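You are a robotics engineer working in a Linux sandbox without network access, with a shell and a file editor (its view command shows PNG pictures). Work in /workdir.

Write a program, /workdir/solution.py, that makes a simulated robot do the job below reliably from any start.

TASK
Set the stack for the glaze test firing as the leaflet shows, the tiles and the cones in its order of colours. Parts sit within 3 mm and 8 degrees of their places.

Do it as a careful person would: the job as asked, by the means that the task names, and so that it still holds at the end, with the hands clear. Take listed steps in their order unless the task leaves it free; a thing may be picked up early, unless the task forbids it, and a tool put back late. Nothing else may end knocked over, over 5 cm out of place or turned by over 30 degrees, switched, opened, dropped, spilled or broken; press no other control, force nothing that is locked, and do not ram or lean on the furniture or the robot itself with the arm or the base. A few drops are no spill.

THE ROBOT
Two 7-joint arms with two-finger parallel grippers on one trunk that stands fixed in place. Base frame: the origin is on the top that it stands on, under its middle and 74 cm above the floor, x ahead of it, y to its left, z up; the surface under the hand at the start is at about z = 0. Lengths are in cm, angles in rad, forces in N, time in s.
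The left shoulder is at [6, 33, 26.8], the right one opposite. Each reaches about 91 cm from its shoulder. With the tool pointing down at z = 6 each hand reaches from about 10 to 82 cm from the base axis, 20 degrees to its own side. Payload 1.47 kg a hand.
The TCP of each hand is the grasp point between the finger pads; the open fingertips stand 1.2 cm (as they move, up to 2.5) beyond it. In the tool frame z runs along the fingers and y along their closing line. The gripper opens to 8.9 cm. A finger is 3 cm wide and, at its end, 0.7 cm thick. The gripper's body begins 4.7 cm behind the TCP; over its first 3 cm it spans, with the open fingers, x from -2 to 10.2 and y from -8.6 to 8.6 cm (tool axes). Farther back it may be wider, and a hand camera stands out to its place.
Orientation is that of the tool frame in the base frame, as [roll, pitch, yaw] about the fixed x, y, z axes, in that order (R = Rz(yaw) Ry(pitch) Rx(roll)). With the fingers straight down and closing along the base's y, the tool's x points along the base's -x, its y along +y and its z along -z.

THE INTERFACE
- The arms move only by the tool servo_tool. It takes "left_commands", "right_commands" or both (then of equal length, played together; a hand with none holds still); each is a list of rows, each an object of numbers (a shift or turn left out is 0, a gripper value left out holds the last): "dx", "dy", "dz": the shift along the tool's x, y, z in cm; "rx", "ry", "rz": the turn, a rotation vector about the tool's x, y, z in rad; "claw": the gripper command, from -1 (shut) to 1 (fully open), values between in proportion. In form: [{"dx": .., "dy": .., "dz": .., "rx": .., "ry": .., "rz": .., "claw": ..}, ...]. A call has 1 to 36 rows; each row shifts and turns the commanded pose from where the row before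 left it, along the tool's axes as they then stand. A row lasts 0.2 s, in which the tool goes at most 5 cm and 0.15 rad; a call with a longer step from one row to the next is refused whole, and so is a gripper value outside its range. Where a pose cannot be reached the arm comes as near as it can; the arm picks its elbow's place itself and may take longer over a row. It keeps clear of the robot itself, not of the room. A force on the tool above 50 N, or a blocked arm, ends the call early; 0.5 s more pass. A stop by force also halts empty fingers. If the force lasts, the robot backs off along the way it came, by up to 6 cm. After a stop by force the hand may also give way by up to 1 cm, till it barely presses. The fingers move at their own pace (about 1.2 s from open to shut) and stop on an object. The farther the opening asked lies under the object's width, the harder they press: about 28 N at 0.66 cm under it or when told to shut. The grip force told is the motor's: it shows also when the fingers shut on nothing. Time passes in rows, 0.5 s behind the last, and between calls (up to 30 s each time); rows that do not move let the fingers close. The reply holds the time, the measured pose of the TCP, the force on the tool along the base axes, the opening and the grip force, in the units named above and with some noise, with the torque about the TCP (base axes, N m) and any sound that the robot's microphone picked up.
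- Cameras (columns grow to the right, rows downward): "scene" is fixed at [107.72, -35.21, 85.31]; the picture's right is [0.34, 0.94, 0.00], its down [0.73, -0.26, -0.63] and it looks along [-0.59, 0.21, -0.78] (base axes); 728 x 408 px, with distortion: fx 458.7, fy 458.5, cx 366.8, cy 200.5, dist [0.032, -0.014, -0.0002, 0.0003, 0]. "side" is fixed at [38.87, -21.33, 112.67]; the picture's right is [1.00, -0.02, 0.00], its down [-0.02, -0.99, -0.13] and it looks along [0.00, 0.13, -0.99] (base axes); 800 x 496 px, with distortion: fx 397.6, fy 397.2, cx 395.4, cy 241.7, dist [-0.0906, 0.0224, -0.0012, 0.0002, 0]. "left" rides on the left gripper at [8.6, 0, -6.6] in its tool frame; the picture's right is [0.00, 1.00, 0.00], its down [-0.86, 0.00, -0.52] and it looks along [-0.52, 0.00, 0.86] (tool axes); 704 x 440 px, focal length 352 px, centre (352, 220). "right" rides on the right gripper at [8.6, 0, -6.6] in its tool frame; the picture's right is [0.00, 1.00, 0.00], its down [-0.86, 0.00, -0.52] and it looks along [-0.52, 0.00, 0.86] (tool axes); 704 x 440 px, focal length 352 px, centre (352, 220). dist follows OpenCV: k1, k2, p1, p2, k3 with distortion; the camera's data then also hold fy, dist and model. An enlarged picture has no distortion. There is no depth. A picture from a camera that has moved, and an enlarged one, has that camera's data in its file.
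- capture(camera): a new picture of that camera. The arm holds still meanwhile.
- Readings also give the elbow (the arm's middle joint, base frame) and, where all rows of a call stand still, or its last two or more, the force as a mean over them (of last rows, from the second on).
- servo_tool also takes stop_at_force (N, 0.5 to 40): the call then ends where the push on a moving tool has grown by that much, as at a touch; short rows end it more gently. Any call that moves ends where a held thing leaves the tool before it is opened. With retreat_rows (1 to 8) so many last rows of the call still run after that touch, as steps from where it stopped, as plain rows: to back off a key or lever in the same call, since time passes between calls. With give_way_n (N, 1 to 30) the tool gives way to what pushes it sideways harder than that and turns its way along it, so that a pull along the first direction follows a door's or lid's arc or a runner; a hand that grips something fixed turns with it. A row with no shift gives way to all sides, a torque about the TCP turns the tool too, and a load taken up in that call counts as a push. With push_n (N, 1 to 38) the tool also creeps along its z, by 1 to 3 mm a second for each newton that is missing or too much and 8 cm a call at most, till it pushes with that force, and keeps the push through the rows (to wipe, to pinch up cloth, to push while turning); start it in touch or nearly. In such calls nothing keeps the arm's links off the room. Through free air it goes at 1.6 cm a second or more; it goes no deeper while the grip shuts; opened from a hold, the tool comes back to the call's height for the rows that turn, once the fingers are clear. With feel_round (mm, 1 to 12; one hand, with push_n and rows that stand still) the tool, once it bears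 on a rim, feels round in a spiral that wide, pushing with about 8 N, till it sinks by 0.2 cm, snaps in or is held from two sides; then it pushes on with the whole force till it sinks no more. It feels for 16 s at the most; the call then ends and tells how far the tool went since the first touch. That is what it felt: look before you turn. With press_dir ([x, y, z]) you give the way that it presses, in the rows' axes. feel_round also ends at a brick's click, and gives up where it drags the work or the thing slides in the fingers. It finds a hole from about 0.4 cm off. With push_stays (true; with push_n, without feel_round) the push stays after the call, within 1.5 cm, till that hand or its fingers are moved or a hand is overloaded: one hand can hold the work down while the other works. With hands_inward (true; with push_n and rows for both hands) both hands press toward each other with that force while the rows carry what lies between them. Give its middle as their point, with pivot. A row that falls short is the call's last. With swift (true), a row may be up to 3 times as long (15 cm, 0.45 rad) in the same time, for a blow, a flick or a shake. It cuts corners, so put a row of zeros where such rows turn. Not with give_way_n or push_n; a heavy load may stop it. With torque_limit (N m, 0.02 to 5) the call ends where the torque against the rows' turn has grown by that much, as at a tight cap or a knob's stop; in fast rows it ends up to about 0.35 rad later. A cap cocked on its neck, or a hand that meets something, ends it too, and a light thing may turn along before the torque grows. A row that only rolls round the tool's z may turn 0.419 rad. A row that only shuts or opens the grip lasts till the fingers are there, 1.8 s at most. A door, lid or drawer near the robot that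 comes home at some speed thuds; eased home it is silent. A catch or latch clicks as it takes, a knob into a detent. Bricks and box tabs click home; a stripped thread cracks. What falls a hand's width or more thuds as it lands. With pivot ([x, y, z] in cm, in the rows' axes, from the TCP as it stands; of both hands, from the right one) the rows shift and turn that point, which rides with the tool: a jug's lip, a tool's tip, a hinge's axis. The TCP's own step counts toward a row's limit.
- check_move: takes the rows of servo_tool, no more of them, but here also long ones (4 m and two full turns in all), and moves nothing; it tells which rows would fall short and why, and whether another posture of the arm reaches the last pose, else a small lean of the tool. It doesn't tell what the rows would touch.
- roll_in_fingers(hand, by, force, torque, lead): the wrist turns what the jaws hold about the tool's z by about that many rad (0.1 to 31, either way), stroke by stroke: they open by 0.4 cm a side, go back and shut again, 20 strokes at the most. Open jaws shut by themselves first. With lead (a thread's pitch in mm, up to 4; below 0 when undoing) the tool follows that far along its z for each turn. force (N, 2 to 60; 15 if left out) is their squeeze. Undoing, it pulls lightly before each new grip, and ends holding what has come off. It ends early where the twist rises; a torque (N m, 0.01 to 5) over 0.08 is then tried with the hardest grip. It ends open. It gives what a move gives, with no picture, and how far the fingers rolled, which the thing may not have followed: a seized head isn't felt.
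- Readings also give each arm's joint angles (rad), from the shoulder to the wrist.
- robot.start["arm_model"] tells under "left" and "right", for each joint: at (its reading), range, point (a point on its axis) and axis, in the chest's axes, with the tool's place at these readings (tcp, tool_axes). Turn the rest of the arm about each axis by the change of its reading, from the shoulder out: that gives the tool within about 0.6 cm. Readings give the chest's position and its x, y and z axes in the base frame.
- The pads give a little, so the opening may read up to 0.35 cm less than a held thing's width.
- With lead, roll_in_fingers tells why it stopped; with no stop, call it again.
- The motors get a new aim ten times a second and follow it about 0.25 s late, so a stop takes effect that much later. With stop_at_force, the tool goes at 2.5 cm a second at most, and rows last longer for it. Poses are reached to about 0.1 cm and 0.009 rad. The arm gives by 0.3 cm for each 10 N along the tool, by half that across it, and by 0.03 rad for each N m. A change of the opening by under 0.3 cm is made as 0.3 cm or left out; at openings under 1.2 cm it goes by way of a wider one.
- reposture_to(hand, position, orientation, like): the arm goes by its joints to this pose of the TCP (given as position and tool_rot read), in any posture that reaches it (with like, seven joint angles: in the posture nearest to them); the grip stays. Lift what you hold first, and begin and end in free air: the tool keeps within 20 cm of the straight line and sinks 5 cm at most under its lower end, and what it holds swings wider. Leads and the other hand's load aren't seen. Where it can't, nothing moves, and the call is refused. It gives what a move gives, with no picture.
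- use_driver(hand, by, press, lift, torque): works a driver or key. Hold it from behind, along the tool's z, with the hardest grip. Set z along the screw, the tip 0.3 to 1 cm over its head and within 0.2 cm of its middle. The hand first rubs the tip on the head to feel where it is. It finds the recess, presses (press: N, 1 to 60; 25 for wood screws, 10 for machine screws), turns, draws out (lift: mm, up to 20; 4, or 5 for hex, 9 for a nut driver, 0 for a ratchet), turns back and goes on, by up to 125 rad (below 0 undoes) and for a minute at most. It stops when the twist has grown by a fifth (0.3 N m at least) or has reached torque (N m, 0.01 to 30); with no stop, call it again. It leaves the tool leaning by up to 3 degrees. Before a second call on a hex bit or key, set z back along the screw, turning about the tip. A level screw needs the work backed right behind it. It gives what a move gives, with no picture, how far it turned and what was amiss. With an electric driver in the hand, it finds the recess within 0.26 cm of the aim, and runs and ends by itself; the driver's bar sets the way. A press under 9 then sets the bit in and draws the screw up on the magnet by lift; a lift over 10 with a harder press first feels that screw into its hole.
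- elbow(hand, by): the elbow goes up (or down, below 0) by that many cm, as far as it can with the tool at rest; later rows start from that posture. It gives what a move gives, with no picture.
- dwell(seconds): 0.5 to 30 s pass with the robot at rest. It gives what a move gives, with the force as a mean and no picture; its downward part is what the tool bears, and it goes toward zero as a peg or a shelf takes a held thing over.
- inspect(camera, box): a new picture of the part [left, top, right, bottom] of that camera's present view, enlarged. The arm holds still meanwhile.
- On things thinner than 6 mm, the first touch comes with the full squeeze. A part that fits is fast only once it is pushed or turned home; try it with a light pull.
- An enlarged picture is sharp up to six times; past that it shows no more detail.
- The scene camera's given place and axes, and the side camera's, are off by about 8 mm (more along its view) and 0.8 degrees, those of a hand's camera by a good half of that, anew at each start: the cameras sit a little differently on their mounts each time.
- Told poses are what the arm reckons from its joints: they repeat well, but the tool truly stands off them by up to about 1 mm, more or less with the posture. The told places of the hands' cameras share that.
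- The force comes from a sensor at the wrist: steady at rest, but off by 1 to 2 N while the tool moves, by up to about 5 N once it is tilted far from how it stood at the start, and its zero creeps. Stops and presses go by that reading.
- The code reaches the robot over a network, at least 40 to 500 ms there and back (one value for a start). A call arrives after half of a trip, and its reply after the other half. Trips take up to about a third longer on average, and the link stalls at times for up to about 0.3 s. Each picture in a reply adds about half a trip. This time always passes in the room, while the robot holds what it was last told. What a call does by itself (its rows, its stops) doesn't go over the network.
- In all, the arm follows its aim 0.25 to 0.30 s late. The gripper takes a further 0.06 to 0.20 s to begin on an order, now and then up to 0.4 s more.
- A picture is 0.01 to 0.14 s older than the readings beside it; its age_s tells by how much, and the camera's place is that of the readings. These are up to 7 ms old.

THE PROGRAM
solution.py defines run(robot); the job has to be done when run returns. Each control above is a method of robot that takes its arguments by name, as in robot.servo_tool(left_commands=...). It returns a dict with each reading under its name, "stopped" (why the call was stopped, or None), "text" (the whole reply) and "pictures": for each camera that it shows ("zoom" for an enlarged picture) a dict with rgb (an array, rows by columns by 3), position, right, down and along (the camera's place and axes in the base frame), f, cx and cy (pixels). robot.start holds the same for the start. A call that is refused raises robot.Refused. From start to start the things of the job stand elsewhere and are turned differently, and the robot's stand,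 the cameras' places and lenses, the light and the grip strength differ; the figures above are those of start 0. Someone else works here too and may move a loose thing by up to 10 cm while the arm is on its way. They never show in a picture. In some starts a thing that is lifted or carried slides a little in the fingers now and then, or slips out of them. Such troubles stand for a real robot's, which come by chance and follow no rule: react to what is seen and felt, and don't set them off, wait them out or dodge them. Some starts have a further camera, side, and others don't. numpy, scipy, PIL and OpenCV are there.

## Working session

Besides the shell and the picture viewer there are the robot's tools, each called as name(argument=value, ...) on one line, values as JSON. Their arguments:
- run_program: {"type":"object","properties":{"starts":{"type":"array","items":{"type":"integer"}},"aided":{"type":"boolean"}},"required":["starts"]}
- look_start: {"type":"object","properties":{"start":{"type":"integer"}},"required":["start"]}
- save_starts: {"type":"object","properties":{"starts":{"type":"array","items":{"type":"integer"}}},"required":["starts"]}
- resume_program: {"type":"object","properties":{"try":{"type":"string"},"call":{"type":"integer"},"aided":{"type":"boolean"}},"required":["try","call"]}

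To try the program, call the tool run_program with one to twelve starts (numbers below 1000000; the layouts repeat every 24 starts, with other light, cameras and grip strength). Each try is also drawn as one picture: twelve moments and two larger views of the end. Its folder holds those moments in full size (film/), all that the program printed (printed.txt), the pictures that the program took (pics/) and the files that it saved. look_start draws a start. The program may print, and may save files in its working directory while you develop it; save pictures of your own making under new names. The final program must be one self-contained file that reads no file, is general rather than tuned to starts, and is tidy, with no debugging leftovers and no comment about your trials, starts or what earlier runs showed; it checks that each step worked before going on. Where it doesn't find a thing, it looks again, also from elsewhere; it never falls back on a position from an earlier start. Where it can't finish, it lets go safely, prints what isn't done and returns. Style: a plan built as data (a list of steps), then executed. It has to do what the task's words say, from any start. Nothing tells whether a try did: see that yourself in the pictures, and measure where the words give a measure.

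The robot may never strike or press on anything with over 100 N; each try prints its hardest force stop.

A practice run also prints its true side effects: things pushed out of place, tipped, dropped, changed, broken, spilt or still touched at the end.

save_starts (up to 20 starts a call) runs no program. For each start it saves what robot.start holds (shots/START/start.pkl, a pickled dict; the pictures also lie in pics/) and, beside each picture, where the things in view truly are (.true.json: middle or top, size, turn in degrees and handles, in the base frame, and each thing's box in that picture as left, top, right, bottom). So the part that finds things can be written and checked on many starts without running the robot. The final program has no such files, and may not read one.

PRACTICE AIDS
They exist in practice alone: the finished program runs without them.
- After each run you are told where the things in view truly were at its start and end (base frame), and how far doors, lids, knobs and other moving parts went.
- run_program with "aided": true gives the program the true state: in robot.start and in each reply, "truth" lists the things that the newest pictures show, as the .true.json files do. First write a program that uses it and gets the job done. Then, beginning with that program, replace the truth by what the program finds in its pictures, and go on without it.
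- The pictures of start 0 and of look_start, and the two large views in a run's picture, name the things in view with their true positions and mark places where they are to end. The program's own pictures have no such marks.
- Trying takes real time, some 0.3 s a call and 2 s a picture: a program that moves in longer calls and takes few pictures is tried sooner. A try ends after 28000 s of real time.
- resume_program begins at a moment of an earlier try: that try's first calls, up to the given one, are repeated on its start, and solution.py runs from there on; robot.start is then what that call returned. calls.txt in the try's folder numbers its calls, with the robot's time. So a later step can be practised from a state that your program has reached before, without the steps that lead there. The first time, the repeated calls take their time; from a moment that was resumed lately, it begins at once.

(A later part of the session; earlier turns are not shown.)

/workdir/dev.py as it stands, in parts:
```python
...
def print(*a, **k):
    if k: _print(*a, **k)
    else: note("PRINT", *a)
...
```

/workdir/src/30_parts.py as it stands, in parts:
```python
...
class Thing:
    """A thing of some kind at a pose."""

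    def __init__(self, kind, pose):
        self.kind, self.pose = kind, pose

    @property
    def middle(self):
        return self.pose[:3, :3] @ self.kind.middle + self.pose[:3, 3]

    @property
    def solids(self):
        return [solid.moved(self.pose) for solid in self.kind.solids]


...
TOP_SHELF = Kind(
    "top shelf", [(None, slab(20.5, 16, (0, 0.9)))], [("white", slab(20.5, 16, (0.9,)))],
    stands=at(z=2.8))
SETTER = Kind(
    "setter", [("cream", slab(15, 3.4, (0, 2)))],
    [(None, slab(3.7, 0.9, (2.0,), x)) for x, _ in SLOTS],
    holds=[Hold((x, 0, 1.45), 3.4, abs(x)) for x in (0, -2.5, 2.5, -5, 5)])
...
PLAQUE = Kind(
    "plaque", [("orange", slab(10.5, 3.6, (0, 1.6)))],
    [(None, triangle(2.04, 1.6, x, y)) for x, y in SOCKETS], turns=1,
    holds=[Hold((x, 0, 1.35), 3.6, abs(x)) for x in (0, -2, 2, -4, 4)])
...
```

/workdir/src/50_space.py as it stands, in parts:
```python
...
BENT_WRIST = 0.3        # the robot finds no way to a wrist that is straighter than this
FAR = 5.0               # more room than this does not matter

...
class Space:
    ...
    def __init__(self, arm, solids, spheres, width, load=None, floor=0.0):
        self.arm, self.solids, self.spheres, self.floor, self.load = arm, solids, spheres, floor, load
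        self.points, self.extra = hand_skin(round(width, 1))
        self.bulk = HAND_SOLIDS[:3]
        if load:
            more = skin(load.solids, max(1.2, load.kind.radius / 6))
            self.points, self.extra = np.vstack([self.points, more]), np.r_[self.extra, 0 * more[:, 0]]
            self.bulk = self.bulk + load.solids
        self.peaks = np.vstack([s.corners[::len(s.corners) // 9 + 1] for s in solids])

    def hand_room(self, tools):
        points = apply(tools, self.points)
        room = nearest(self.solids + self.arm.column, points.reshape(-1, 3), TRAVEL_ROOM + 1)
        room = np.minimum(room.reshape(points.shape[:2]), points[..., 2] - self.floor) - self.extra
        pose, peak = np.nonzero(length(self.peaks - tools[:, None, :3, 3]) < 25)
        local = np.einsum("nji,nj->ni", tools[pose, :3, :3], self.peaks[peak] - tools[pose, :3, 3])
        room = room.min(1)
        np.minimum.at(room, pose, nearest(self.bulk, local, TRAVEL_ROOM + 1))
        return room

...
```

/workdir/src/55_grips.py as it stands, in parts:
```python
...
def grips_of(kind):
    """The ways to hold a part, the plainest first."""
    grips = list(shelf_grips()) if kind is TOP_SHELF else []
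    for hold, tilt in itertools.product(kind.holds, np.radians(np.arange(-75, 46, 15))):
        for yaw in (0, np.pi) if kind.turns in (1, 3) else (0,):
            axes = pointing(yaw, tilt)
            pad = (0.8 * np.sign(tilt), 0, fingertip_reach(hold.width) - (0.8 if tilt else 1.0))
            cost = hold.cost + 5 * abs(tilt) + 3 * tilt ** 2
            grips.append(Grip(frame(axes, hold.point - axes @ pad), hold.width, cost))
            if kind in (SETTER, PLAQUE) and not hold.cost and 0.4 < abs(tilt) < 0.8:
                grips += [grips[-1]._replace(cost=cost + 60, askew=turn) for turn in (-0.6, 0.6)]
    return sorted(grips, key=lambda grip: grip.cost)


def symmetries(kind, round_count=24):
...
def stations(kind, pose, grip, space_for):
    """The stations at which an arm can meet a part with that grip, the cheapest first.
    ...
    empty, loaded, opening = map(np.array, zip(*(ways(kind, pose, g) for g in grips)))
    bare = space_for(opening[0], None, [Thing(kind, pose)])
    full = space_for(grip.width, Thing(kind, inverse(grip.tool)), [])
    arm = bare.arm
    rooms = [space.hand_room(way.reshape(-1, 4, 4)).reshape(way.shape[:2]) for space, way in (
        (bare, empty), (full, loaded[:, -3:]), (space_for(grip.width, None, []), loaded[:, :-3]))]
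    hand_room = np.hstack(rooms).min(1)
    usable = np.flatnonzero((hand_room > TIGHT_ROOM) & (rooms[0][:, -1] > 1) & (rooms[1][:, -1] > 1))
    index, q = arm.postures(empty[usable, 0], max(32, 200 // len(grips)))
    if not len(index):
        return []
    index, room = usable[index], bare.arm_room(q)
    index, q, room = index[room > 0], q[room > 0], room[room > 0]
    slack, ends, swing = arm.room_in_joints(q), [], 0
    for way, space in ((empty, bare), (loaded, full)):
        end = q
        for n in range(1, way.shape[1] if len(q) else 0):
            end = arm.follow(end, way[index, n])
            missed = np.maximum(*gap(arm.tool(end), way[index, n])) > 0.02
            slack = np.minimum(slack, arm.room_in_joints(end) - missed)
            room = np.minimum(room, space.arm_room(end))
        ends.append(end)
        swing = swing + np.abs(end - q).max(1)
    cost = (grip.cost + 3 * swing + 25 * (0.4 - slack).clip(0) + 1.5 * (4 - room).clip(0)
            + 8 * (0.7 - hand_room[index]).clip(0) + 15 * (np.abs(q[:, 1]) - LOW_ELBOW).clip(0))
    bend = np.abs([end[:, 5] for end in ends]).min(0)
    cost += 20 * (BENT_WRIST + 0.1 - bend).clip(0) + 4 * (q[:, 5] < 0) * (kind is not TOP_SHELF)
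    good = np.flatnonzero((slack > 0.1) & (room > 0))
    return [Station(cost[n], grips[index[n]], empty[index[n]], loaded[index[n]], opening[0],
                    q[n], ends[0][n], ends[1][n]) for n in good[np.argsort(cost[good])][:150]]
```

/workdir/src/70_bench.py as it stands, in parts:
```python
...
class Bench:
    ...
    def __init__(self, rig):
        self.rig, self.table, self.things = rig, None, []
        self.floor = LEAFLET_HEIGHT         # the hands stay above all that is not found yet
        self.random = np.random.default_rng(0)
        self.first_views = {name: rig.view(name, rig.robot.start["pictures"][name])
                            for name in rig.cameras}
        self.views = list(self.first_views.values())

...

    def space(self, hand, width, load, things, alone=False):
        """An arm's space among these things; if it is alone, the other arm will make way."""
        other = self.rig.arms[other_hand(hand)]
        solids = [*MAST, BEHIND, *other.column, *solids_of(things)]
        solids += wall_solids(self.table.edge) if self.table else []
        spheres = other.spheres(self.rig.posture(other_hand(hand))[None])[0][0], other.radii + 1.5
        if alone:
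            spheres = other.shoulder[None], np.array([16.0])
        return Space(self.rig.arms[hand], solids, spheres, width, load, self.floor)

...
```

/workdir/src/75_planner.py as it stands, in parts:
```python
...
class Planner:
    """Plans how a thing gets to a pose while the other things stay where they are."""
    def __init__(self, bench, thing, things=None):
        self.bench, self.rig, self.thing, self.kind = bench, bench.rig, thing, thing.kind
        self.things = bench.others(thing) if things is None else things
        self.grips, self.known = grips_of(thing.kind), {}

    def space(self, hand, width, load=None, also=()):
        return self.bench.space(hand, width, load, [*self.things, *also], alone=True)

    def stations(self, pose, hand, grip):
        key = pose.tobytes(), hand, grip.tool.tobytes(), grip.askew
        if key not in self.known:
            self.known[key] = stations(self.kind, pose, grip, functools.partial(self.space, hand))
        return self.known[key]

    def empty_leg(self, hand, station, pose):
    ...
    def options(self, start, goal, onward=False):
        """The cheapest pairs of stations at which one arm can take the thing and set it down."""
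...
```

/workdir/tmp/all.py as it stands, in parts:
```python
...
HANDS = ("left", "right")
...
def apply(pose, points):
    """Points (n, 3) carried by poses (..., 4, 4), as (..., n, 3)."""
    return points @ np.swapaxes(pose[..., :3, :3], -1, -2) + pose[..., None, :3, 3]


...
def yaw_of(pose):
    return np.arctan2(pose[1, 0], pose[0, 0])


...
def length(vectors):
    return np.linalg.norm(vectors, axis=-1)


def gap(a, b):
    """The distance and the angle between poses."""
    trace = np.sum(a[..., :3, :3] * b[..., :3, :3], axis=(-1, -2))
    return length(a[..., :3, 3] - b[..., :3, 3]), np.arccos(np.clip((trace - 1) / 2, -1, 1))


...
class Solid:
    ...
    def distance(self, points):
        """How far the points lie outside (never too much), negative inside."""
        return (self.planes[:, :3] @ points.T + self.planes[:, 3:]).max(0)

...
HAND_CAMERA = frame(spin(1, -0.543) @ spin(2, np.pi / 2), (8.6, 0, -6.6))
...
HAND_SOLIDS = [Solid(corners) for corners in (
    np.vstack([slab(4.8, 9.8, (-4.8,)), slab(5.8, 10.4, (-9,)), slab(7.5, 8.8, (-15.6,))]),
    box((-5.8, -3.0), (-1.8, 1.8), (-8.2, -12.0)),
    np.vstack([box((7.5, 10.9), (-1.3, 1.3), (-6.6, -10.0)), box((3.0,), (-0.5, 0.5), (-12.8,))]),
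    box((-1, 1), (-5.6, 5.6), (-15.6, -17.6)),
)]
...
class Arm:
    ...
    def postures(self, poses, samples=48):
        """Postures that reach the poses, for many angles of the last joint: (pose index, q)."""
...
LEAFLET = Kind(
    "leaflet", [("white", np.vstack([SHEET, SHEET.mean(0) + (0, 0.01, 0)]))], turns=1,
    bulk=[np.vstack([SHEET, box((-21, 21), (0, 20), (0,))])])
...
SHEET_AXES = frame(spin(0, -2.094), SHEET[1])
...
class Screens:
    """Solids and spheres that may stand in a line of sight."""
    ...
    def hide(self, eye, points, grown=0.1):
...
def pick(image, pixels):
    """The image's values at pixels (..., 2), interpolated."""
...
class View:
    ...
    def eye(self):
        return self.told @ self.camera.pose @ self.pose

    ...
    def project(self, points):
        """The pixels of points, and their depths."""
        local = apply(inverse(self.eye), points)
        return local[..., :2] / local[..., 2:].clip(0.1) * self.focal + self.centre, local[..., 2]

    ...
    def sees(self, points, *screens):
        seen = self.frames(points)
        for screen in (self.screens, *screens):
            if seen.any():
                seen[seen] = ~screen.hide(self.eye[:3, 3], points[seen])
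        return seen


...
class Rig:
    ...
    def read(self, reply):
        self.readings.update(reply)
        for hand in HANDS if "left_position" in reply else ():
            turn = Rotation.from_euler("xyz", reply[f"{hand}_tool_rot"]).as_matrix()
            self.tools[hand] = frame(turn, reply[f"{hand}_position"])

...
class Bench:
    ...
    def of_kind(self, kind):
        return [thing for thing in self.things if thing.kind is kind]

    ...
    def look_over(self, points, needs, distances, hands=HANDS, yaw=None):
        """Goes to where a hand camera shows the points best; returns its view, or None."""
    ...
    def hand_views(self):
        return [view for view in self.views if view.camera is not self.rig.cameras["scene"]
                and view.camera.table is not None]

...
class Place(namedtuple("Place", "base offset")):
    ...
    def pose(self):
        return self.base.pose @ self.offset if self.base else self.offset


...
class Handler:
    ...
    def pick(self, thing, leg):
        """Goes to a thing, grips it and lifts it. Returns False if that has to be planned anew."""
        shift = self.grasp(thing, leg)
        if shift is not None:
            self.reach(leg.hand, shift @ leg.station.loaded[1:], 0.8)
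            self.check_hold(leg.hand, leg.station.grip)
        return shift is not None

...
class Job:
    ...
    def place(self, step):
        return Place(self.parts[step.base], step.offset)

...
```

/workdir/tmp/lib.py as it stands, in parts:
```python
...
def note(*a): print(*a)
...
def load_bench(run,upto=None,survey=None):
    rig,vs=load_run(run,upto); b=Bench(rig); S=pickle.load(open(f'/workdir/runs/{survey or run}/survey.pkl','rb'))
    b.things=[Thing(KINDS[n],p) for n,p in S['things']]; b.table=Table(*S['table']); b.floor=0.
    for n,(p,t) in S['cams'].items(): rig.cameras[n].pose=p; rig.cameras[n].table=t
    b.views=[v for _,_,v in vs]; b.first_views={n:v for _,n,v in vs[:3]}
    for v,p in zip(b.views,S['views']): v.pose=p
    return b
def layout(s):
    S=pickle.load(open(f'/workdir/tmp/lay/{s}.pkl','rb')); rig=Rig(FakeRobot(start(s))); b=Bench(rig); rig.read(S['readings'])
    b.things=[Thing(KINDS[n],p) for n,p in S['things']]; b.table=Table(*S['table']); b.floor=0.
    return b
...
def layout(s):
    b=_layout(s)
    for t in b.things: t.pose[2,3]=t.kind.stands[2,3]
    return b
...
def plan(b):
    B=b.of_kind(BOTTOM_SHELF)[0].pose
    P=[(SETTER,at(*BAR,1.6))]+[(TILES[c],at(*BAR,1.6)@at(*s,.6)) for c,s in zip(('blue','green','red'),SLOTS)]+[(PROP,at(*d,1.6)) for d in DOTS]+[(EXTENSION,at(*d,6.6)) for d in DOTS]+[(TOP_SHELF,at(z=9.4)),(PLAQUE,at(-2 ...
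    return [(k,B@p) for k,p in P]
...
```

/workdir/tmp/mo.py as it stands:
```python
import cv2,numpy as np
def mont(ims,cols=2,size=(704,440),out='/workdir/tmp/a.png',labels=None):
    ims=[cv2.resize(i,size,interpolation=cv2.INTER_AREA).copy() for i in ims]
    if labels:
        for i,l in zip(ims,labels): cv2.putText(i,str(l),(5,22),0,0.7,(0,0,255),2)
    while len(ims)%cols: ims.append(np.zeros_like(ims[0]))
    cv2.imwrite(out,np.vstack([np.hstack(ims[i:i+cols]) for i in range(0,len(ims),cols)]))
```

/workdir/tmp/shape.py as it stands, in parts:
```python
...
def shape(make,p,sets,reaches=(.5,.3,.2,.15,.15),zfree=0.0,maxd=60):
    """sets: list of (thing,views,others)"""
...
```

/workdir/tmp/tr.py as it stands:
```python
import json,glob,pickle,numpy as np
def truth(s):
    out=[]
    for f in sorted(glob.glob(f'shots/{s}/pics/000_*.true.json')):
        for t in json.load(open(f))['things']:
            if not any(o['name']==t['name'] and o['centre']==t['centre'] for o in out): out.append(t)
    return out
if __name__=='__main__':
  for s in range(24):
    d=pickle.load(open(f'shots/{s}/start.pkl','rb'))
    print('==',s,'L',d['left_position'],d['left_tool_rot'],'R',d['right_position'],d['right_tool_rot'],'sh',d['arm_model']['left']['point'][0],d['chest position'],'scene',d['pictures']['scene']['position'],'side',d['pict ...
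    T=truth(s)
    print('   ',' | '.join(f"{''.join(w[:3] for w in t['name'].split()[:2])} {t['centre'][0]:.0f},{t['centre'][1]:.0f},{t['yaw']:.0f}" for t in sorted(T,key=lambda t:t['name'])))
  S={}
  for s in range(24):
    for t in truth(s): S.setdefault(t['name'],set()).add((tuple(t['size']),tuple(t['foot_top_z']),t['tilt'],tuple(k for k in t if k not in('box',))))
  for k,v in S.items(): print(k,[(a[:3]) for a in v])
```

```bash
cd /workdir && cat > tmp/t40.py <<'E'
exec(open('/workdir/tmp/lib.py').read())
best=[]
for run in sys.argv[1:]:
    b=load_bench(run,upto=70)
    L=b.of_kind(LEAFLET)[0]; sheet=L.pose@SHEET_AXES
    for v in b.hand_views():
        P=apply(sheet,np.array([(x,y,0) for x in (1,21,41) for y in (1,15,29)]))
        if v.sees(P).mean()>.6:
            r=P[4]-v.eye[:3,3]; best.append((abs(r@sheet[:3,2])/length(r)**2*v.focal[0]*v.sees(P).mean(),run,v,sheet))
best.sort(key=lambda x:-x[0]); print([(round(b[0],1),b[1]) for b in best[:6]])
_,run,v,sheet=best[0]
k=34
x,y=np.meshgrid(np.arange(0,42.1,1/k),np.arange(0,30,1/k))
P=apply(sheet,np.stack([x,y,0*x],-1))
im=pick(v.rgb,v.project(P)[0]); cv2.imwrite('tmp/a.png',im[...,::-1])
E
python tmp/t40.py 016_start0 016_start3 016_start7 016_start8; ls runs/003_start18/pics runs/005_start0/pics | head -40
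```

```text
[(5.4, '016_start0'), (4.8, '016_start8')]
runs/003_start18/pics:
000_left.json
000_left.png
000_right.json
000_right.png
000_scene.json
000_scene.png
000_side.json
000_side.png
001_zoom.json
001_zoom.png
002_zoom.json
002_zoom.png
003_zoom.json
003_zoom.png
004_zoom.json
004_zoom.png
005_zoom.json
005_zoom.png

runs/005_start0/pics:
000_left.json
000_left.png
000_right.json
000_right.png
000_scene.json
000_scene.png
000_side.json
000_side.png
002_right.json
002_right.png
004_right.json
004_right.png
005_zoom.json
005_zoom.png
009_left.json
009_left.png[ WARN:0@5.066] global loadsave.cpp:1063 imwrite_ Unsupported depth image for selected encoder is fallbacked to CV_8U.
```

```bash
cd /workdir && for f in runs/003_start18/pics/00*_zoom.json runs/005_start0/pics/005_zoom.json; do echo $f; cat $f | head -c 400; echo; done; python -c "
import cv2,glob,numpy as np
ims=[cv2.imread(f) for f in sorted(glob.glob('runs/003_start18/pics/00*_zoom.png'))]
print([i.shape for i in ims])
ims=[cv2.resize(i,(500,int(500*i.shape[0]/i.shape[1]))) for i in ims]
h=max(i.shape[0] for i in ims)
ims=[np.pad(i,((0,h-i.shape[0]),(0,0),(0,0))) for i in ims]+[np.zeros((h,500,3),np.uint8)]
cv2.imwrite('tmp/b.png',np.vstack([np.hstack(ims[:3]),np.hstack(ims[3:6])]))"
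```

```text
runs/003_start18/pics/001_zoom.json
{"position": [109.1, -54.46, 76.89], "right": [0.7105, 0.7037, 0.0], "down": [0.485, -0.4897, -0.7246], "along": [-0.5099, 0.5148, -0.6892], "f": 919.5, "cx": 104.2, "cy": 341.1, "age_s": 0.09}
runs/003_start18/pics/002_zoom.json
{"position": [109.1, -54.46, 76.89], "right": [0.7105, 0.7037, 0.0], "down": [0.485, -0.4897, -0.7246], "along": [-0.5099, 0.5148, -0.6892], "f": 2007.4, "cx": 17.5, "cy": 708.0, "age_s": 0.097}
runs/003_start18/pics/003_zoom.json
{"position": [109.1, -54.46, 76.89], "right": [0.7105, 0.7037, 0.0], "down": [0.485, -0.4897, -0.7246], "along": [-0.5099, 0.5148, -0.6892], "f": 1697.7, "cx": -272.7, "cy": 566.7, "age_s": 0.104}
runs/003_start18/pics/004_zoom.json
{"position": [109.1, -54.46, 76.89], "right": [0.7105, 0.7037, 0.0], "down": [0.485, -0.4897, -0.7246], "along": [-0.5099, 0.5148, -0.6892], "f": 2001.4, "cx": 36.7, "cy": 410.4, "age_s": 0.091}
runs/003_start18/pics/005_zoom.json
{"position": [109.1, -54.46, 76.89], "right": [0.7105, 0.7037, 0.0], "down": [0.485, -0.4897, -0.7246], "along": [-0.5099, 0.5148, -0.6892], "f": 1694.5, "cx": -241.2, "cy": 284.2, "age_s": 0.068}
runs/005_start0/pics/005_zoom.json
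{"position": [50.63, -11.41, 23.08], "right": [-0.0024, 1.0, -0.002], "down": [0.9701, 0.0028, 0.2428], "along": [0.2428, -0.0014, -0.9701], "f": 1147.7, "cx": 352.0, "cy": 66.8, "age_s": 0.035}
[(409, 728, 3), (409, 728, 3), (409, 728, 3), (409, 728, 3), (409, 728, 3)]
```

View /workdir/tmp/b.png

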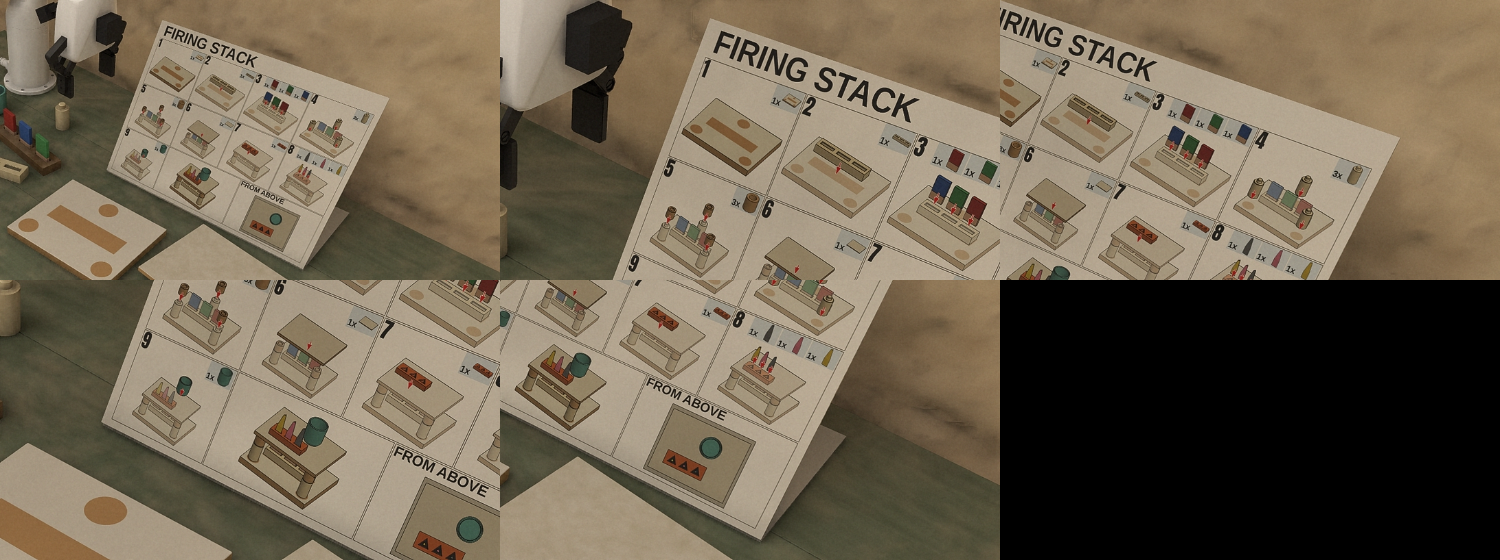

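```bash
cd /workdir && cat tmp/probe.py; cat build.py; grep -n -E "STEP setter" runs/016_start{0,8}/log.txt | head; cat tmp/lg.sh
```

```text
# usage: python tmp/probe.py RUN CALL body.py  -> solution.py that restores the bench and runs body(robot, b)
import sys,glob,pickle,base64
sys.path.insert(0,'/workdir/tmp')
import lib
run,call,body=sys.argv[1:4]
rec=lib.record(run); st={k:v for k,v in rec[0][3].items() if k not in('pictures','truth')}
for n,name,k,r in rec[1:]:
    if not isinstance(r,str) and n<=int(call): st.update({a:b for a,b in r.items() if a not in('pictures','truth')})
S=pickle.load(open(f'/workdir/runs/{run}/survey.pkl','rb'))
src=''.join(open(f).read() for f in sorted(glob.glob('/workdir/src/*.py')))
src+=f'''
import pickle,base64
ST,SV=pickle.loads(base64.b64decode({base64.b64encode(pickle.dumps((st,S)))!r}))
KINDS={{k.name:k for k in [BOTTOM_SHELF,LEAFLET,RACK,CONE_STAND,SHELF_REST,*LOOSE_KINDS]}}
def run(robot):
    robot.start={{**ST,**robot.start}}
    rig=Rig(robot); b=Bench.__new__(Bench); b.rig=rig; b.random=np.random.default_rng(1); b.floor=0.; b.views=[]
    b.things=[Thing(KINDS[n],p) for n,p in SV['things']]; b.table=Table(*SV['table'])
    for n,(p,t) in SV['cams'].items(): rig.cameras[n].pose=p; rig.cameras[n].table=t
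    b.first_views={{h:rig.view(h) for h in HANDS}}
    body(robot,rig,b)
'''+open(body).read()+open('/workdir/dev.py').read()
open('/workdir/solution.py','w').write(src); compile(src,'s','exec')
import glob,sys
s=''.join(open(f).read() for f in sorted(glob.glob('/workdir/src/*.py')))
if 'final' in sys.argv: s=''.join(l for l in s.splitlines(True) if not l.rstrip().endswith('#D'))
else: s+=open('/workdir/dev.py').read()
open('/workdir/solution.py','w').write(s); compile(s,'solution.py','exec'); print(len(s.splitlines()),'lines')
runs/016_start0/log.txt:52:[35 t59 c21] STEP setter right 4 direct
runs/016_start8/log.txt:54:[38 t77 c21] STEP setter left 3 direct
# usage: lg RUN [from-pattern]
lg(){ sed -n "/${2:-STEP}/,\$p" runs/$1/log.txt | grep -v '^  \|^$' | sed 's/ c[0-9]*\]/]/; s/  */ /g' | cut -c1-${3:-200}; }
# usage: pr RUNPREFIX  -> deduped troubles
pr(){ for d in $(ls -d runs/$1_start* | sort -V); do echo "== $d"; grep 'PRINT\|STOPPED\|REFUSED\|NUDGE\|reloc\|replan\|rival\|Error' $d/log.txt | sed 's/ t[0-9]* c[0-9]*\]/]/; s/  */ /g' | cut -c1-${2:-120} | awk '{k=$2 $3 $4 $5 $6 $7 $8; if(!(k in s)) print; s[k]=1}' | head -${3:-7}; done; }
```

```bash
cd /workdir && cat > tmp/body.py <<'E'
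def body(robot,rig,b):
    L=b.of_kind(LEAFLET)[0]; sheet=L.pose@SHEET_AXES
    for c,half in (((31.5,26.0),5.5),((21,26),6)):
        pts=apply(sheet,np.array([(c[0]+x,c[1]+y,-0.4) for x in (-4,4) for y in (-3,3)]))
        v=b.look_over(pts,np.ones(4),(20,28),yaw=yaw_of(L.pose)+np.pi/2)
        if v is None: note('none'); continue
        h=[h for h in HANDS if v.camera is rig.cameras[h]][0]
        P=apply(sheet,np.array([(c[0]+x,c[1]+y,0) for x in (-half,half) for y in (-4.5,4.5)]))
        u=v.project(P)[0]; lo=u.min(0).clip(0); hi=np.minimum(u.max(0),(703,439))
        robot.inspect(camera=h,box=[int(lo[0]),int(lo[1]),int(hi[0]),int(hi[1])])
E
python tmp/probe.py 016_start0 35 tmp/body.py
```

```text
(no output)
```

resume_program(try="016_start0", call=35, aided=true)

```text
start 0: the program ran to its end; ended at 66 s after 9 calls; force stops 0; side effects: none; picture: runs/017_start0/film.png
truly, at the start (base frame, cm): marked bottom shelf middle [35.4, -5.6, 0.8], turned 92.0 degrees; spigot prop middle [5.8, -7.4, 3.0], turned -79.0 degrees; prop extension middle [49.5, 15.2, 1.4], turned 164.0 degrees; spigot prop middle [31.4, -24.9, 3.0], turned -48.0 degrees; prop extension middle [9.3, -14.5, 1.4], turned 173.0 degrees; spigot prop middle [3.7, 7.9, 3.0], turned 34.0 degrees; prop extension middle [19.6, 29.1, 1.4], turned 22.0 degrees; slotted tile setter middle [15.6, 8.1, 1.0], turned 13.0 degrees; blue trial tile middle [18.6, 15.3, 3.6], turned -1.0 degrees; green trial tile middle [24.4, 15.3, 3.6], turned -1.0 degrees; red trial tile middle [12.8, 15.4, 3.6], turned -1.0 degrees; thin top shelf middle [68.7, 9.4, 3.3], turned 0.0 degrees; cone plaque middle [59.2, -11.4, 0.8], turned 86.0 degrees; yellow witness cone middle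 [84.6, 0.4, 3.0], turned -110.0 degrees; pink witness cone middle [87.5, -5.1, 3.0], turned -107.0 degrees; grey witness cone middle [68.7, -17.6, 3.0], turned 33.0 degrees
truly, at the end (base frame, cm): marked bottom shelf middle [35.4, -5.6, 0.8], turned 92.0 degrees; spigot prop middle [5.8, -7.4, 3.0], turned -79.0 degrees; prop extension middle [49.5, 15.2, 1.4], turned 164.0 degrees; spigot prop middle [31.4, -24.9, 3.0], turned -48.0 degrees; prop extension middle [9.3, -14.5, 1.4], turned 173.0 degrees; spigot prop middle [3.7, 7.9, 3.0], turned 34.0 degrees; prop extension middle [19.6, 29.1, 1.4], turned 22.0 degrees; slotted tile setter middle [15.6, 8.1, 1.0], turned 13.0 degrees; blue trial tile middle [18.6, 15.3, 3.6], turned -1.0 degrees; green trial tile middle [24.4, 15.3, 3.6], turned -1.0 degrees; red trial tile middle [12.8, 15.4, 3.6], turned -1.0 degrees; thin top shelf middle [68.7, 9.4, 3.3], turned 0.0 degrees; cone plaque middle [59.2, -11.4, 0.8], turned 86.0 degrees; yellow witness cone middle [84.6, 0.4, 3.0], turned -110.0 degrees; pink witness cone middle [87.5, -5.1, 3.0], turned -107.0 degrees; grey witness cone middle [68.7, -17.6, 3.0], turned 33.0 degrees
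sim 65 real 14 cpu 2 calls 9
```

```bash
cd /workdir && ls runs/017_start0/pics | grep zoom.png; python -c "
import cv2,glob,numpy as np
ims=[cv2.imread(f) for f in sorted(glob.glob('runs/017_start0/pics/*_zoom.png'))]
print([i.shape for i in ims])
cv2.imwrite('tmp/b.png',np.hstack(ims))"
```

```text
052_zoom.png
055_zoom.png
[(440, 704, 3), (440, 704, 3)]
```

View /workdir/tmp/b.png

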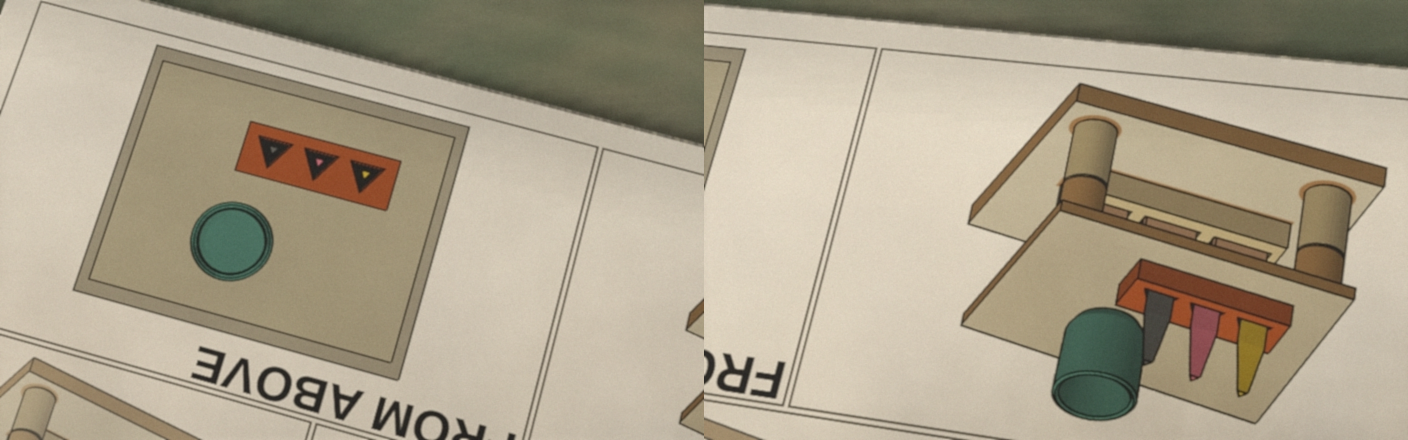

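```bash
cd /workdir && cat > tmp/t41.py <<'E'
import cv2,numpy as np
from scipy.ndimage import map_coordinates,gaussian_filter
im=cv2.imread('runs/017_start0/pics/052_zoom.png').astype(float); g=gaussian_filter(im[...,2],0.7)
def line(a,b):
    a,b=np.array(a,float),np.array(b,float);d=(b-a)/np.linalg.norm(b-a);n=np.array([-d[1],d[0]]);P=[]
    for s in np.linspace(.1,.9,40):
        o=np.arange(-3,3,.05);p=a+s*(b-a)+o[:,None]*n;v=map_coordinates(g,p.T[::-1],order=3);P.append(p[v.argmin()])
    P=np.array(P);c=P.mean(0);u=np.linalg.svd(P-c)[2][1];return np.r_[u,-u@c]
def quad(C):
    L=[line(C[i],C[(i+1)%4]) for i in range(4)];X=np.array([np.cross(L[i-1],L[i]) for i in range(4)]);return X[:,:2]/X[:,2:]
outer=quad([(469,127),(157,45),(73,290),(398,380)]) # (-11,-9),(11,-9),(11,9),(-11,9)
H=cv2.getPerspectiveTransform(outer.astype('f4'),np.array([(-11,-9),(11,-9),(11,9),(-11,9)],'f4'))
f=lambda p:cv2.perspectiveTransform(np.array(p,'f4')[None],H)[0]
np.set_printoptions(precision=2,suppress=True)
t=f(quad([(455,138),(163,60),(89,279),(392,363)]));print('top',t,t.mean(0))
p=f(quad([(401,161),(250,121),(235,170),(387,210)]));print('plaque',p,p.mean(0))
P=[]
for a in np.linspace(0,6.28,60):
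    o=np.arange(30,38,.05);q=np.array([232,241])+o[:,None]*[np.cos(a),np.sin(a)];v=map_coordinates(gaussian_filter(im[...,1],.7),q.T[::-1],order=3);P.append(q[v.argmin()])
P=f(P);s=np.linalg.lstsq(np.c_[2*P,np.ones(60)],(P**2).sum(1),rcond=None)[0];print('cup',s[:2],np.sqrt(s[2]+s[:2]@s[:2]))
print(f([(366,174.5),(319,162),(273,149.5)]))
E
python tmp/t41.py
```

```text
top [[-10.3   -8.06]
 [ 10.3   -8.06]
 [ 10.3    8.05]
 [-10.29   8.05]] [ 0.   -0.01]
plaque [[-7.24 -5.41]
 [ 3.23 -5.42]
 [ 3.23 -1.84]
 [-7.23 -1.84]] [-2.   -3.63]
cup [2.02 3.  ] 2.2536823340486474
[[-5.29 -3.88]
 [-2.03 -3.88]
 [ 1.19 -3.89]]
```

```bash
cd /workdir; cat tmp/ev.py; python tmp/ev.py 016 'top shelf' 'top shelf' | cut -c1-120; grep -h -A14 'put.*' runs/016_start7/log.txt | grep -A12 -B12 'DONE top' | sed 's/  */ /g' | cut -c1-150 | head -30
```

```text
# true errors (shelf frame) of parts at each DONE line of aided runs: ev.py RUNPREFIX [name filter]
from lib import *
import re
def errors(T):
    B=[t for t in T if t['name'].startswith('marked')][0]; P=at(*B['centre'][:2],0,np.radians(B['yaw'])); out={}
    G=[('setter',BAR,2.6),('blue',(-4.9,-.2),5.2),('green',BAR,5.2),('red',(4.9,-.2),5.2)]+[('spigot',d,4.6) for d in DOTS]+[('extension',d,8) for d in DOTS]+[('top shelf',(0,0),9.9),('plaque',(-2,-3.6),11.1),('cup',(2,3),13)]+[(c,(-2+s[0],-3.87),13.9) for c,s in zip(('yellow','pink','grey'),SOCKETS)]
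    for i,(n,p,z) in enumerate(G):
        for t in T:
            if n in t['name']:
                c=np.array(t['centre'])
                if 'cone' in t['name'] and 'plaque' not in t['name']: c=c-(at(yaw=np.radians(t['yaw']))@at(yaw=CY))[:3,1]*.26
                e=(inverse(P)@np.r_[c,1])[:3]-(*p,z)
                if length(e)<1.5: out[n+(str(DOTS.index(p)+1) if p in DOTS else '')]=e
    return out
CY=0
if __name__=='__main__':
  for d in sorted(glob.glob(f'/workdir/runs/{sys.argv[1]}_start*'),key=lambda s:int(s.split('start')[-1])):
    run=d.split('/')[-1]; R={n:r for n,_,_,r in record(run) if not isinstance(r,str)}; row=[]
    for l in open(d+'/log.txt'):
        m=re.match(r'\[(\d+).*DONE (.*?) \[',l)
        if m and re.search(sys.argv[2],m[2]):
            T=R[int(m[1])].get('truth')
            if T:
                E=errors(T); ks=[k for k in E if re.search(sys.argv[3],k)]
                row.append(m[2][:5]+':'+' '.join('%+.2f,%+.2f'%tuple(E[k][:2]) for k in ks))
    print(run[4:],' | '.join(row))
start0 
start1 
start2 top s:+0.00,-0.00
start3 top s:+0.07,+0.12 | top s:+0.07,+0.12
start4 
start5 top s:+0.00,+0.10
start6 
start7 top s:+0.10,-0.00
start8 top s:-0.00,+0.00
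start9 
start10 top s:+0.10,+0.10
start11 
[248 t484 c69] put left 7 2
[248 t484 c69] make way right [2.] [31.]
[255 t496 c70] in hand [0.91, 0.91, 0.91] [0.46 0.01 0.24] [-0.017 0.039 -0.005] ERR[-0.14 0.03 -0.02] -0.1
[255 t496 c70] refine bottom shelf 0.82 142 [-0.08 0.09] ERR[-0.06 0.11 0. ] 0.3
[255 t496 c70] hover 0 [0.58 0.07]
[257 t499 c70] in hand [0.91, 0.91, 0.91] [ 0.05 0. -0.05] [-0.004 0.001 0.002] ERR[-0.11 0.09 -0.06] 0.1
[257 t499 c70] refine bottom shelf 0.82 272 [-0.01 0.01] ERR[-0.07 0.12 0. ] 0.3
[257 t499 c70] hover 1 [ 0.03 -0.07]
[257 t499 c71] make way right [9.] [31.]
[259 t504 c71] down (0, 0) -0.08 True [-0.3, 0.8, 0.9]
[263 t511 c71] refine top shelf 0.92 291 [ 0.06 -0.07] ERR[-0.08 0.05 -0.05] 0.2
[263 t511 c71] refine bottom shelf 0.96 206 [ 0.01 -0.12] ERR[-0.06 0.01 0. ] 0.2
[263 t511 c71] DONE top shelf [0.09 0. ]
[263 t511 c77] STEP plaque right 6 direct
[264 t519 c77] make way left [19.] [32.]
--
[274 t537 c78] put right 5 1
[276 t540 c78] in hand [0.92, 0.91, 0.91, 0.91] [-0. 0. 0.] [-0. 0. 0.] ERR[-0.15 0.07 0.01] -0.0
[276 t540 c78] refine top shelf 0.96 98 [-0.06 0.06] ERR[-0.14 0.11 -0.05] 0.1
[276 t540 c78] hover 0 [-1.83 0. ]
[278 t545 c78] in hand [0.92, 0.94, 0.94, 0.56] [-0. 0.01 -0. ] [-0.002 -0.001 0. ] ERR[-0.19 0.02 0.05] -0.0
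[278 t545 c78] refine top shelf 0.85 184 [-0.03 -0.01] ERR[-0.17 0.1 -0.05] -0.1
[278 t545 c78] hover 1 [0.08 0.05]
[279 t548 c78] down (0, 0) 0.01 True [-0.5, -0.1, -0.1]
[282 t553 c78] refine plaque 0.89 192 [-0.06 0.01] ERR[-0.17 0.05 0. ] 0.0
```

```bash
cd /workdir && cp -r src /tmp/src_016 && python - <<'E'
import re
def sub(f,a,b,n=1):
    s=open(f).read(); assert s.count(a)>=1,(f,a); assert n==0 or s.count(a)==n,(f,a,s.count(a)); open(f,'w').write(s.replace(a,b))
sub('src/30_parts.py','''    """A thing of some kind at a pose."""

    def __init__(self, kind, pose):
        self.kind, self.pose = kind, pose
''','''    """A thing of some kind at a pose. Once it stands in the stack, it knows its place there."""

    def __init__(self, kind, pose):
        self.kind, self.pose, self.place = kind, pose, None
''')
sub('src/70_bench.py','''        self.random = np.random.default_rng(0)
''','''        self.shunned = []                   # hands and tool poses with which there was trouble
        self.random = np.random.default_rng(0)
''')
sub('src/70_bench.py','''    def space(self, hand, width, load, things, alone=False):''','''    def riders(self, thing):
        """All that has been set on a thing, and on that in turn."""
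        direct = [other for other in self.things if other.place and other.place.base is thing]
        return direct + [rider for other in direct for rider in self.riders(other)]

    def shift(self, thing, change):
        """Notes a change in the pose of a thing and of all that stands on it."""
        for moved in (thing, *self.riders(thing)):
            moved.pose = change @ moved.pose

    def space(self, hand, width, load, things, alone=False):''')
# column margin
sub('src/50_space.py','''FAR = 5.0 ''','''COLUMN_ROOM = 3.0       # the robot keeps the body of a hand this far from its arm's column
FAR = 5.0 ''')
sub('src/50_space.py','''        room = room.min(1)
        np.minimum.at''','''        body = apply(tools, self.body)
        column = self.arm.column[0].distance(body.reshape(-1, 3)).reshape(body.shape[:2])
        room = np.hstack([room, column - COLUMN_ROOM]).min(1)
        np.minimum.at''')
sub('src/50_space.py','''        self.bulk = HAND_SOLIDS[:3]
''','''        self.body, self.bulk = self.points[self.extra == self.extra.max()], HAND_SOLIDS[:3]
''')
# line of sight
sub('src/55_grips.py','''    index, q = arm.postures(empty[usable, 0], max(32, 200 // len(grips)))
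    if not len(index):
        return []
''','''    index, q = arm.postures(empty[usable, 0], max(32, 200 // len(grips)))
    if not len(index):
        return []
    blind, screens = np.zeros(len(grips)), Screens(full.solids)
    marks = apply(pose, 0.9 * kind.corners[::len(kind.corners) // 16 + 1] + (0, 0, 0.3))
    for n in usable[np.unique(index)] if kind is not TOP_SHELF else ():
        blind[n] = np.mean([screens.hide(eye[:3, 3], marks) for eye in empty[n, 1::2] @ HAND_CAMERA])
''')
sub('src/55_grips.py','''            + 8 * (0.7 - hand_room[index]).clip(0) + 15''','''            + 8 * (0.7 - hand_room[index]).clip(0) + 25 * blind[index] + 15''')
sub('src/55_grips.py','''            if kind in (SETTER, PLAQUE) and not hold.cost and 0.4 < abs(tilt) < 0.8:
                grips += [grips[-1]._replace(cost=cost + 60, askew=turn) for turn in (-0.6, 0.6)]
''','''            if kind in (SETTER, PLAQUE) and not hold.cost and 0.4 < abs(tilt) < 0.8:
                grips += [grips[-1]._replace(cost=cost + 60, askew=turn) for turn in (-0.6, 0.6)]
            if kind.turns == 3 and tilt < -0.9:
                grips += [grips[-1]._replace(cost=cost + 60, askew=turn) for turn in (-0.35, 0.35)]
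''')
sub('src/75_planner.py','''        self.grips, self.known = grips_of(thing.kind), {}

    def space(self, hand, width, load=None, also=()):
        return self.bench.space(hand, width, load, [*self.things, *also], alone=True)
''','''        self.grips, self.known, self.laden = grips_of(thing.kind), {}, bool(bench.riders(thing))

    def space(self, hand, width, load=None, also=()):
        """An arm's space; a thing that bears others is not carried, but only nudged."""
        return self.bench.space(hand, width, None if self.laden else load, [*self.things, *also], alone=True)
''')
sub('src/75_planner.py','''            self.known[key] = stations(self.kind, pose, grip, functools.partial(self.space, hand))
        return self.known[key]
''','''            found = stations(self.kind, pose, grip, functools.partial(self.space, hand))
            for tool in (tool for shunned, tool in self.bench.shunned if shunned == hand):
                found = [s._replace(cost=s.cost + 40 * np.less(gap(s.empty[0], tool), (5, 0.5)).all())
                         for s in found]
            self.known[key] = sorted(found, key=lambda station: station.cost)
        return self.known[key]

    def reachable(self):
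        """Whether a hand can get at the thing with a plain grip."""
        return any(self.stations(self.thing.pose, hand, grip)
                   for grip in self.grips if grip.cost < 20 for hand in HANDS)
''')
E
cat > tmp/t42.py <<'E'
# plan every step on layouts
from lib import *
for s in map(int,sys.argv[1:]):
    b=layout(s);done=[];row=[];t0=time.time()
    for k,goal in plan(b):
        th=min([t for t in b.of_kind(k) if t not in done],key=lambda t:length(t.middle-goal[:3,3]));done.append(th)
        if k is not TOP_SHELF:
            p=Planner(b,th);r=p.reachable();o=p.options(th.pose,goal)
            row.append(k.name[:3]+('' if r else '!')+':'+(f'{o[0].cost:.0f}' if o else '--'))
        th.pose=goal
    print(s,' '.join(row),f'{time.time()-t0:.0f}s',flush=True)
E
cat tmp/par.sh; . tmp/par.sh; cd tmp; (python t42.py 0 1 2 3 4 5 6 7 8 9 10 11 > /tmp/o1 &  python t42.py 12 13 14 15 16 17 18 19 20 21 23 > /tmp/o2; wait; cat /tmp/o1 /tmp/o2)
```

```text
par () 
{ 
    ( python $1 0 1 2 3 4 5 6 7 8 9 10 11 > tmp/o1.txt 2>&1 & python $1 12 13 14 15 16 17 18 19 20 21 23 > tmp/o2.txt 2>&1;
    wait );
    cat tmp/o1.txt tmp/o2.txt
}
0 set:15 blu:45 gre:37 red:48 pro:10 pro:13 pro:18 ext:16 ext:10 ext:33 pla:12 yel:41 pin:53 gre:22 cup:7 24s
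1 set:13 blu:33 gre:33 red:34 pro:8 pro:15 pro:9 ext:10 ext:14 ext:32 pla:27 yel:23 pin:37 gre:37 cup:14 27s
2 set:13 blu:33 gre:34 red:33 pro:17 pro:12 pro:8 ext:15 ext:8 ext:25 pla:19 yel:33 pin:26 gre:39 cup:7 36s
3 set:15 blu:35 gre:34 red:34 pro:14 pro:8 pro:10 ext:8 ext:9 ext:14 pla:32 yel:27 pin:30 gre:23 cup:15 24s
4 set:13 blu:32 gre:32 red:37 pro:12 pro:8 pro:17 ext:9 ext:11 ext:18 pla:31 yel:21 pin:37 gre:28 cup:15 31s
5 set:14 blu:33 gre:33 red:35 pro:19 pro:15 pro:12 ext:16 ext:19 ext:11 pla:24 yel:26 pin:22 gre:32 cup:9 37s
6 set:18 blu:33 gre:33 red:35 pro:7 pro:9 pro:10 ext:22 ext:26 ext:14 pla:30 yel:22 pin:27 gre:23 cup:16 34s
7 set:13 blu:34 gre:33 red:34 pro:12 pro:14 pro:8 ext:25 ext:8 ext:13 pla:19 yel:21 pin:23 gre:45 cup:10 32s
8 set:13 blu:34 gre:34 red:35 pro:6 pro:8 pro:8 ext:9 ext:13 ext:12 pla:16 yel:22 pin!:223 gre:34 cup:10 17s
9 set:12 blu:33 gre:33 red:35 pro:10 pro:7 pro:11 ext:7 ext:8 ext:9 pla!:157 yel:28 pin:20 gre:23 cup:10 12s
10 set:11 blu:34 gre:34 red:37 pro:7 pro:13 pro:26 ext:7 ext:18 ext:34 pla:16 yel:21 pin:21 gre:35 cup:16 19s
11 set:13 blu:32 gre:33 red:33 pro:11 pro:14 pro:7 ext:22 ext:27 ext:10 pla:30 yel:24 pin:44 gre:24 cup:9 23s
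12 set:19 blu:34 gre:33 red:34 pro:22 pro:8 pro:13 ext:9 ext:10 ext:14 pla:19 yel:37 pin:28 gre:27 cup:17 32s
13 set:12 blu:51 gre:41 red:51 pro:8 pro:5 pro:13 ext:11 ext:9 ext:20 pla:17 yel:20 pin:20 gre:49 cup:14 24s
14 set:25 blu:33 gre:32 red:33 pro:8 pro:9 pro:9 ext:9 ext:9 ext:9 pla:13 yel:30 pin:23 gre:22 cup:10 19s
15 set:13 blu:32 gre:33 red:33 pro:12 pro:11 pro:15 ext:12 ext:11 ext:11 pla:29 yel:37 pin:38 gre:28 cup:8 19s
16 set:14 blu:32 gre:32 red:34 pro:7 pro:9 pro:11 ext:7 ext:7 ext:11 pla!:-- yel:22 pin:-- gre:21 cup:8 18s
17 set:12 blu:32 gre:33 red:34 pro:13 pro:15 pro:13 ext:12 ext:12 ext:9 pla:14 yel:29 pin:23 gre:27 cup:10 22s
18 set:11 blu:33 gre:32 red:38 pro:13 pro:6 pro:13 ext:11 ext:17 ext:15 pla:12 yel:21 pin:-- gre:22 cup:20 20s
19 set:14 blu:34 gre:33 red:43 pro:9 pro:10 pro:20 ext:12 ext:9 ext:19 pla:13 yel:22 pin:21 gre:22 cup:10 23s
20 set:17 blu:34 gre:34 red:34 pro:7 pro:13 pro:20 ext:9 ext:24 ext:10 pla:17 yel:28 pin:25 gre:39 cup:18 29s
21 set:38 blu:39 gre:36 red:46 pro:9 pro:7 pro:8 ext:12 ext:16 ext:17 pla:12 yel:20 pin:22 gre:35 cup:22 26s
23 set:13 blu:34 gre:34 red:36 pro:17 pro:15 pro:17 ext:13 ext:18 ext:12 pla:15 yel:21 pin:29 gre:22 cup:17 29s
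```

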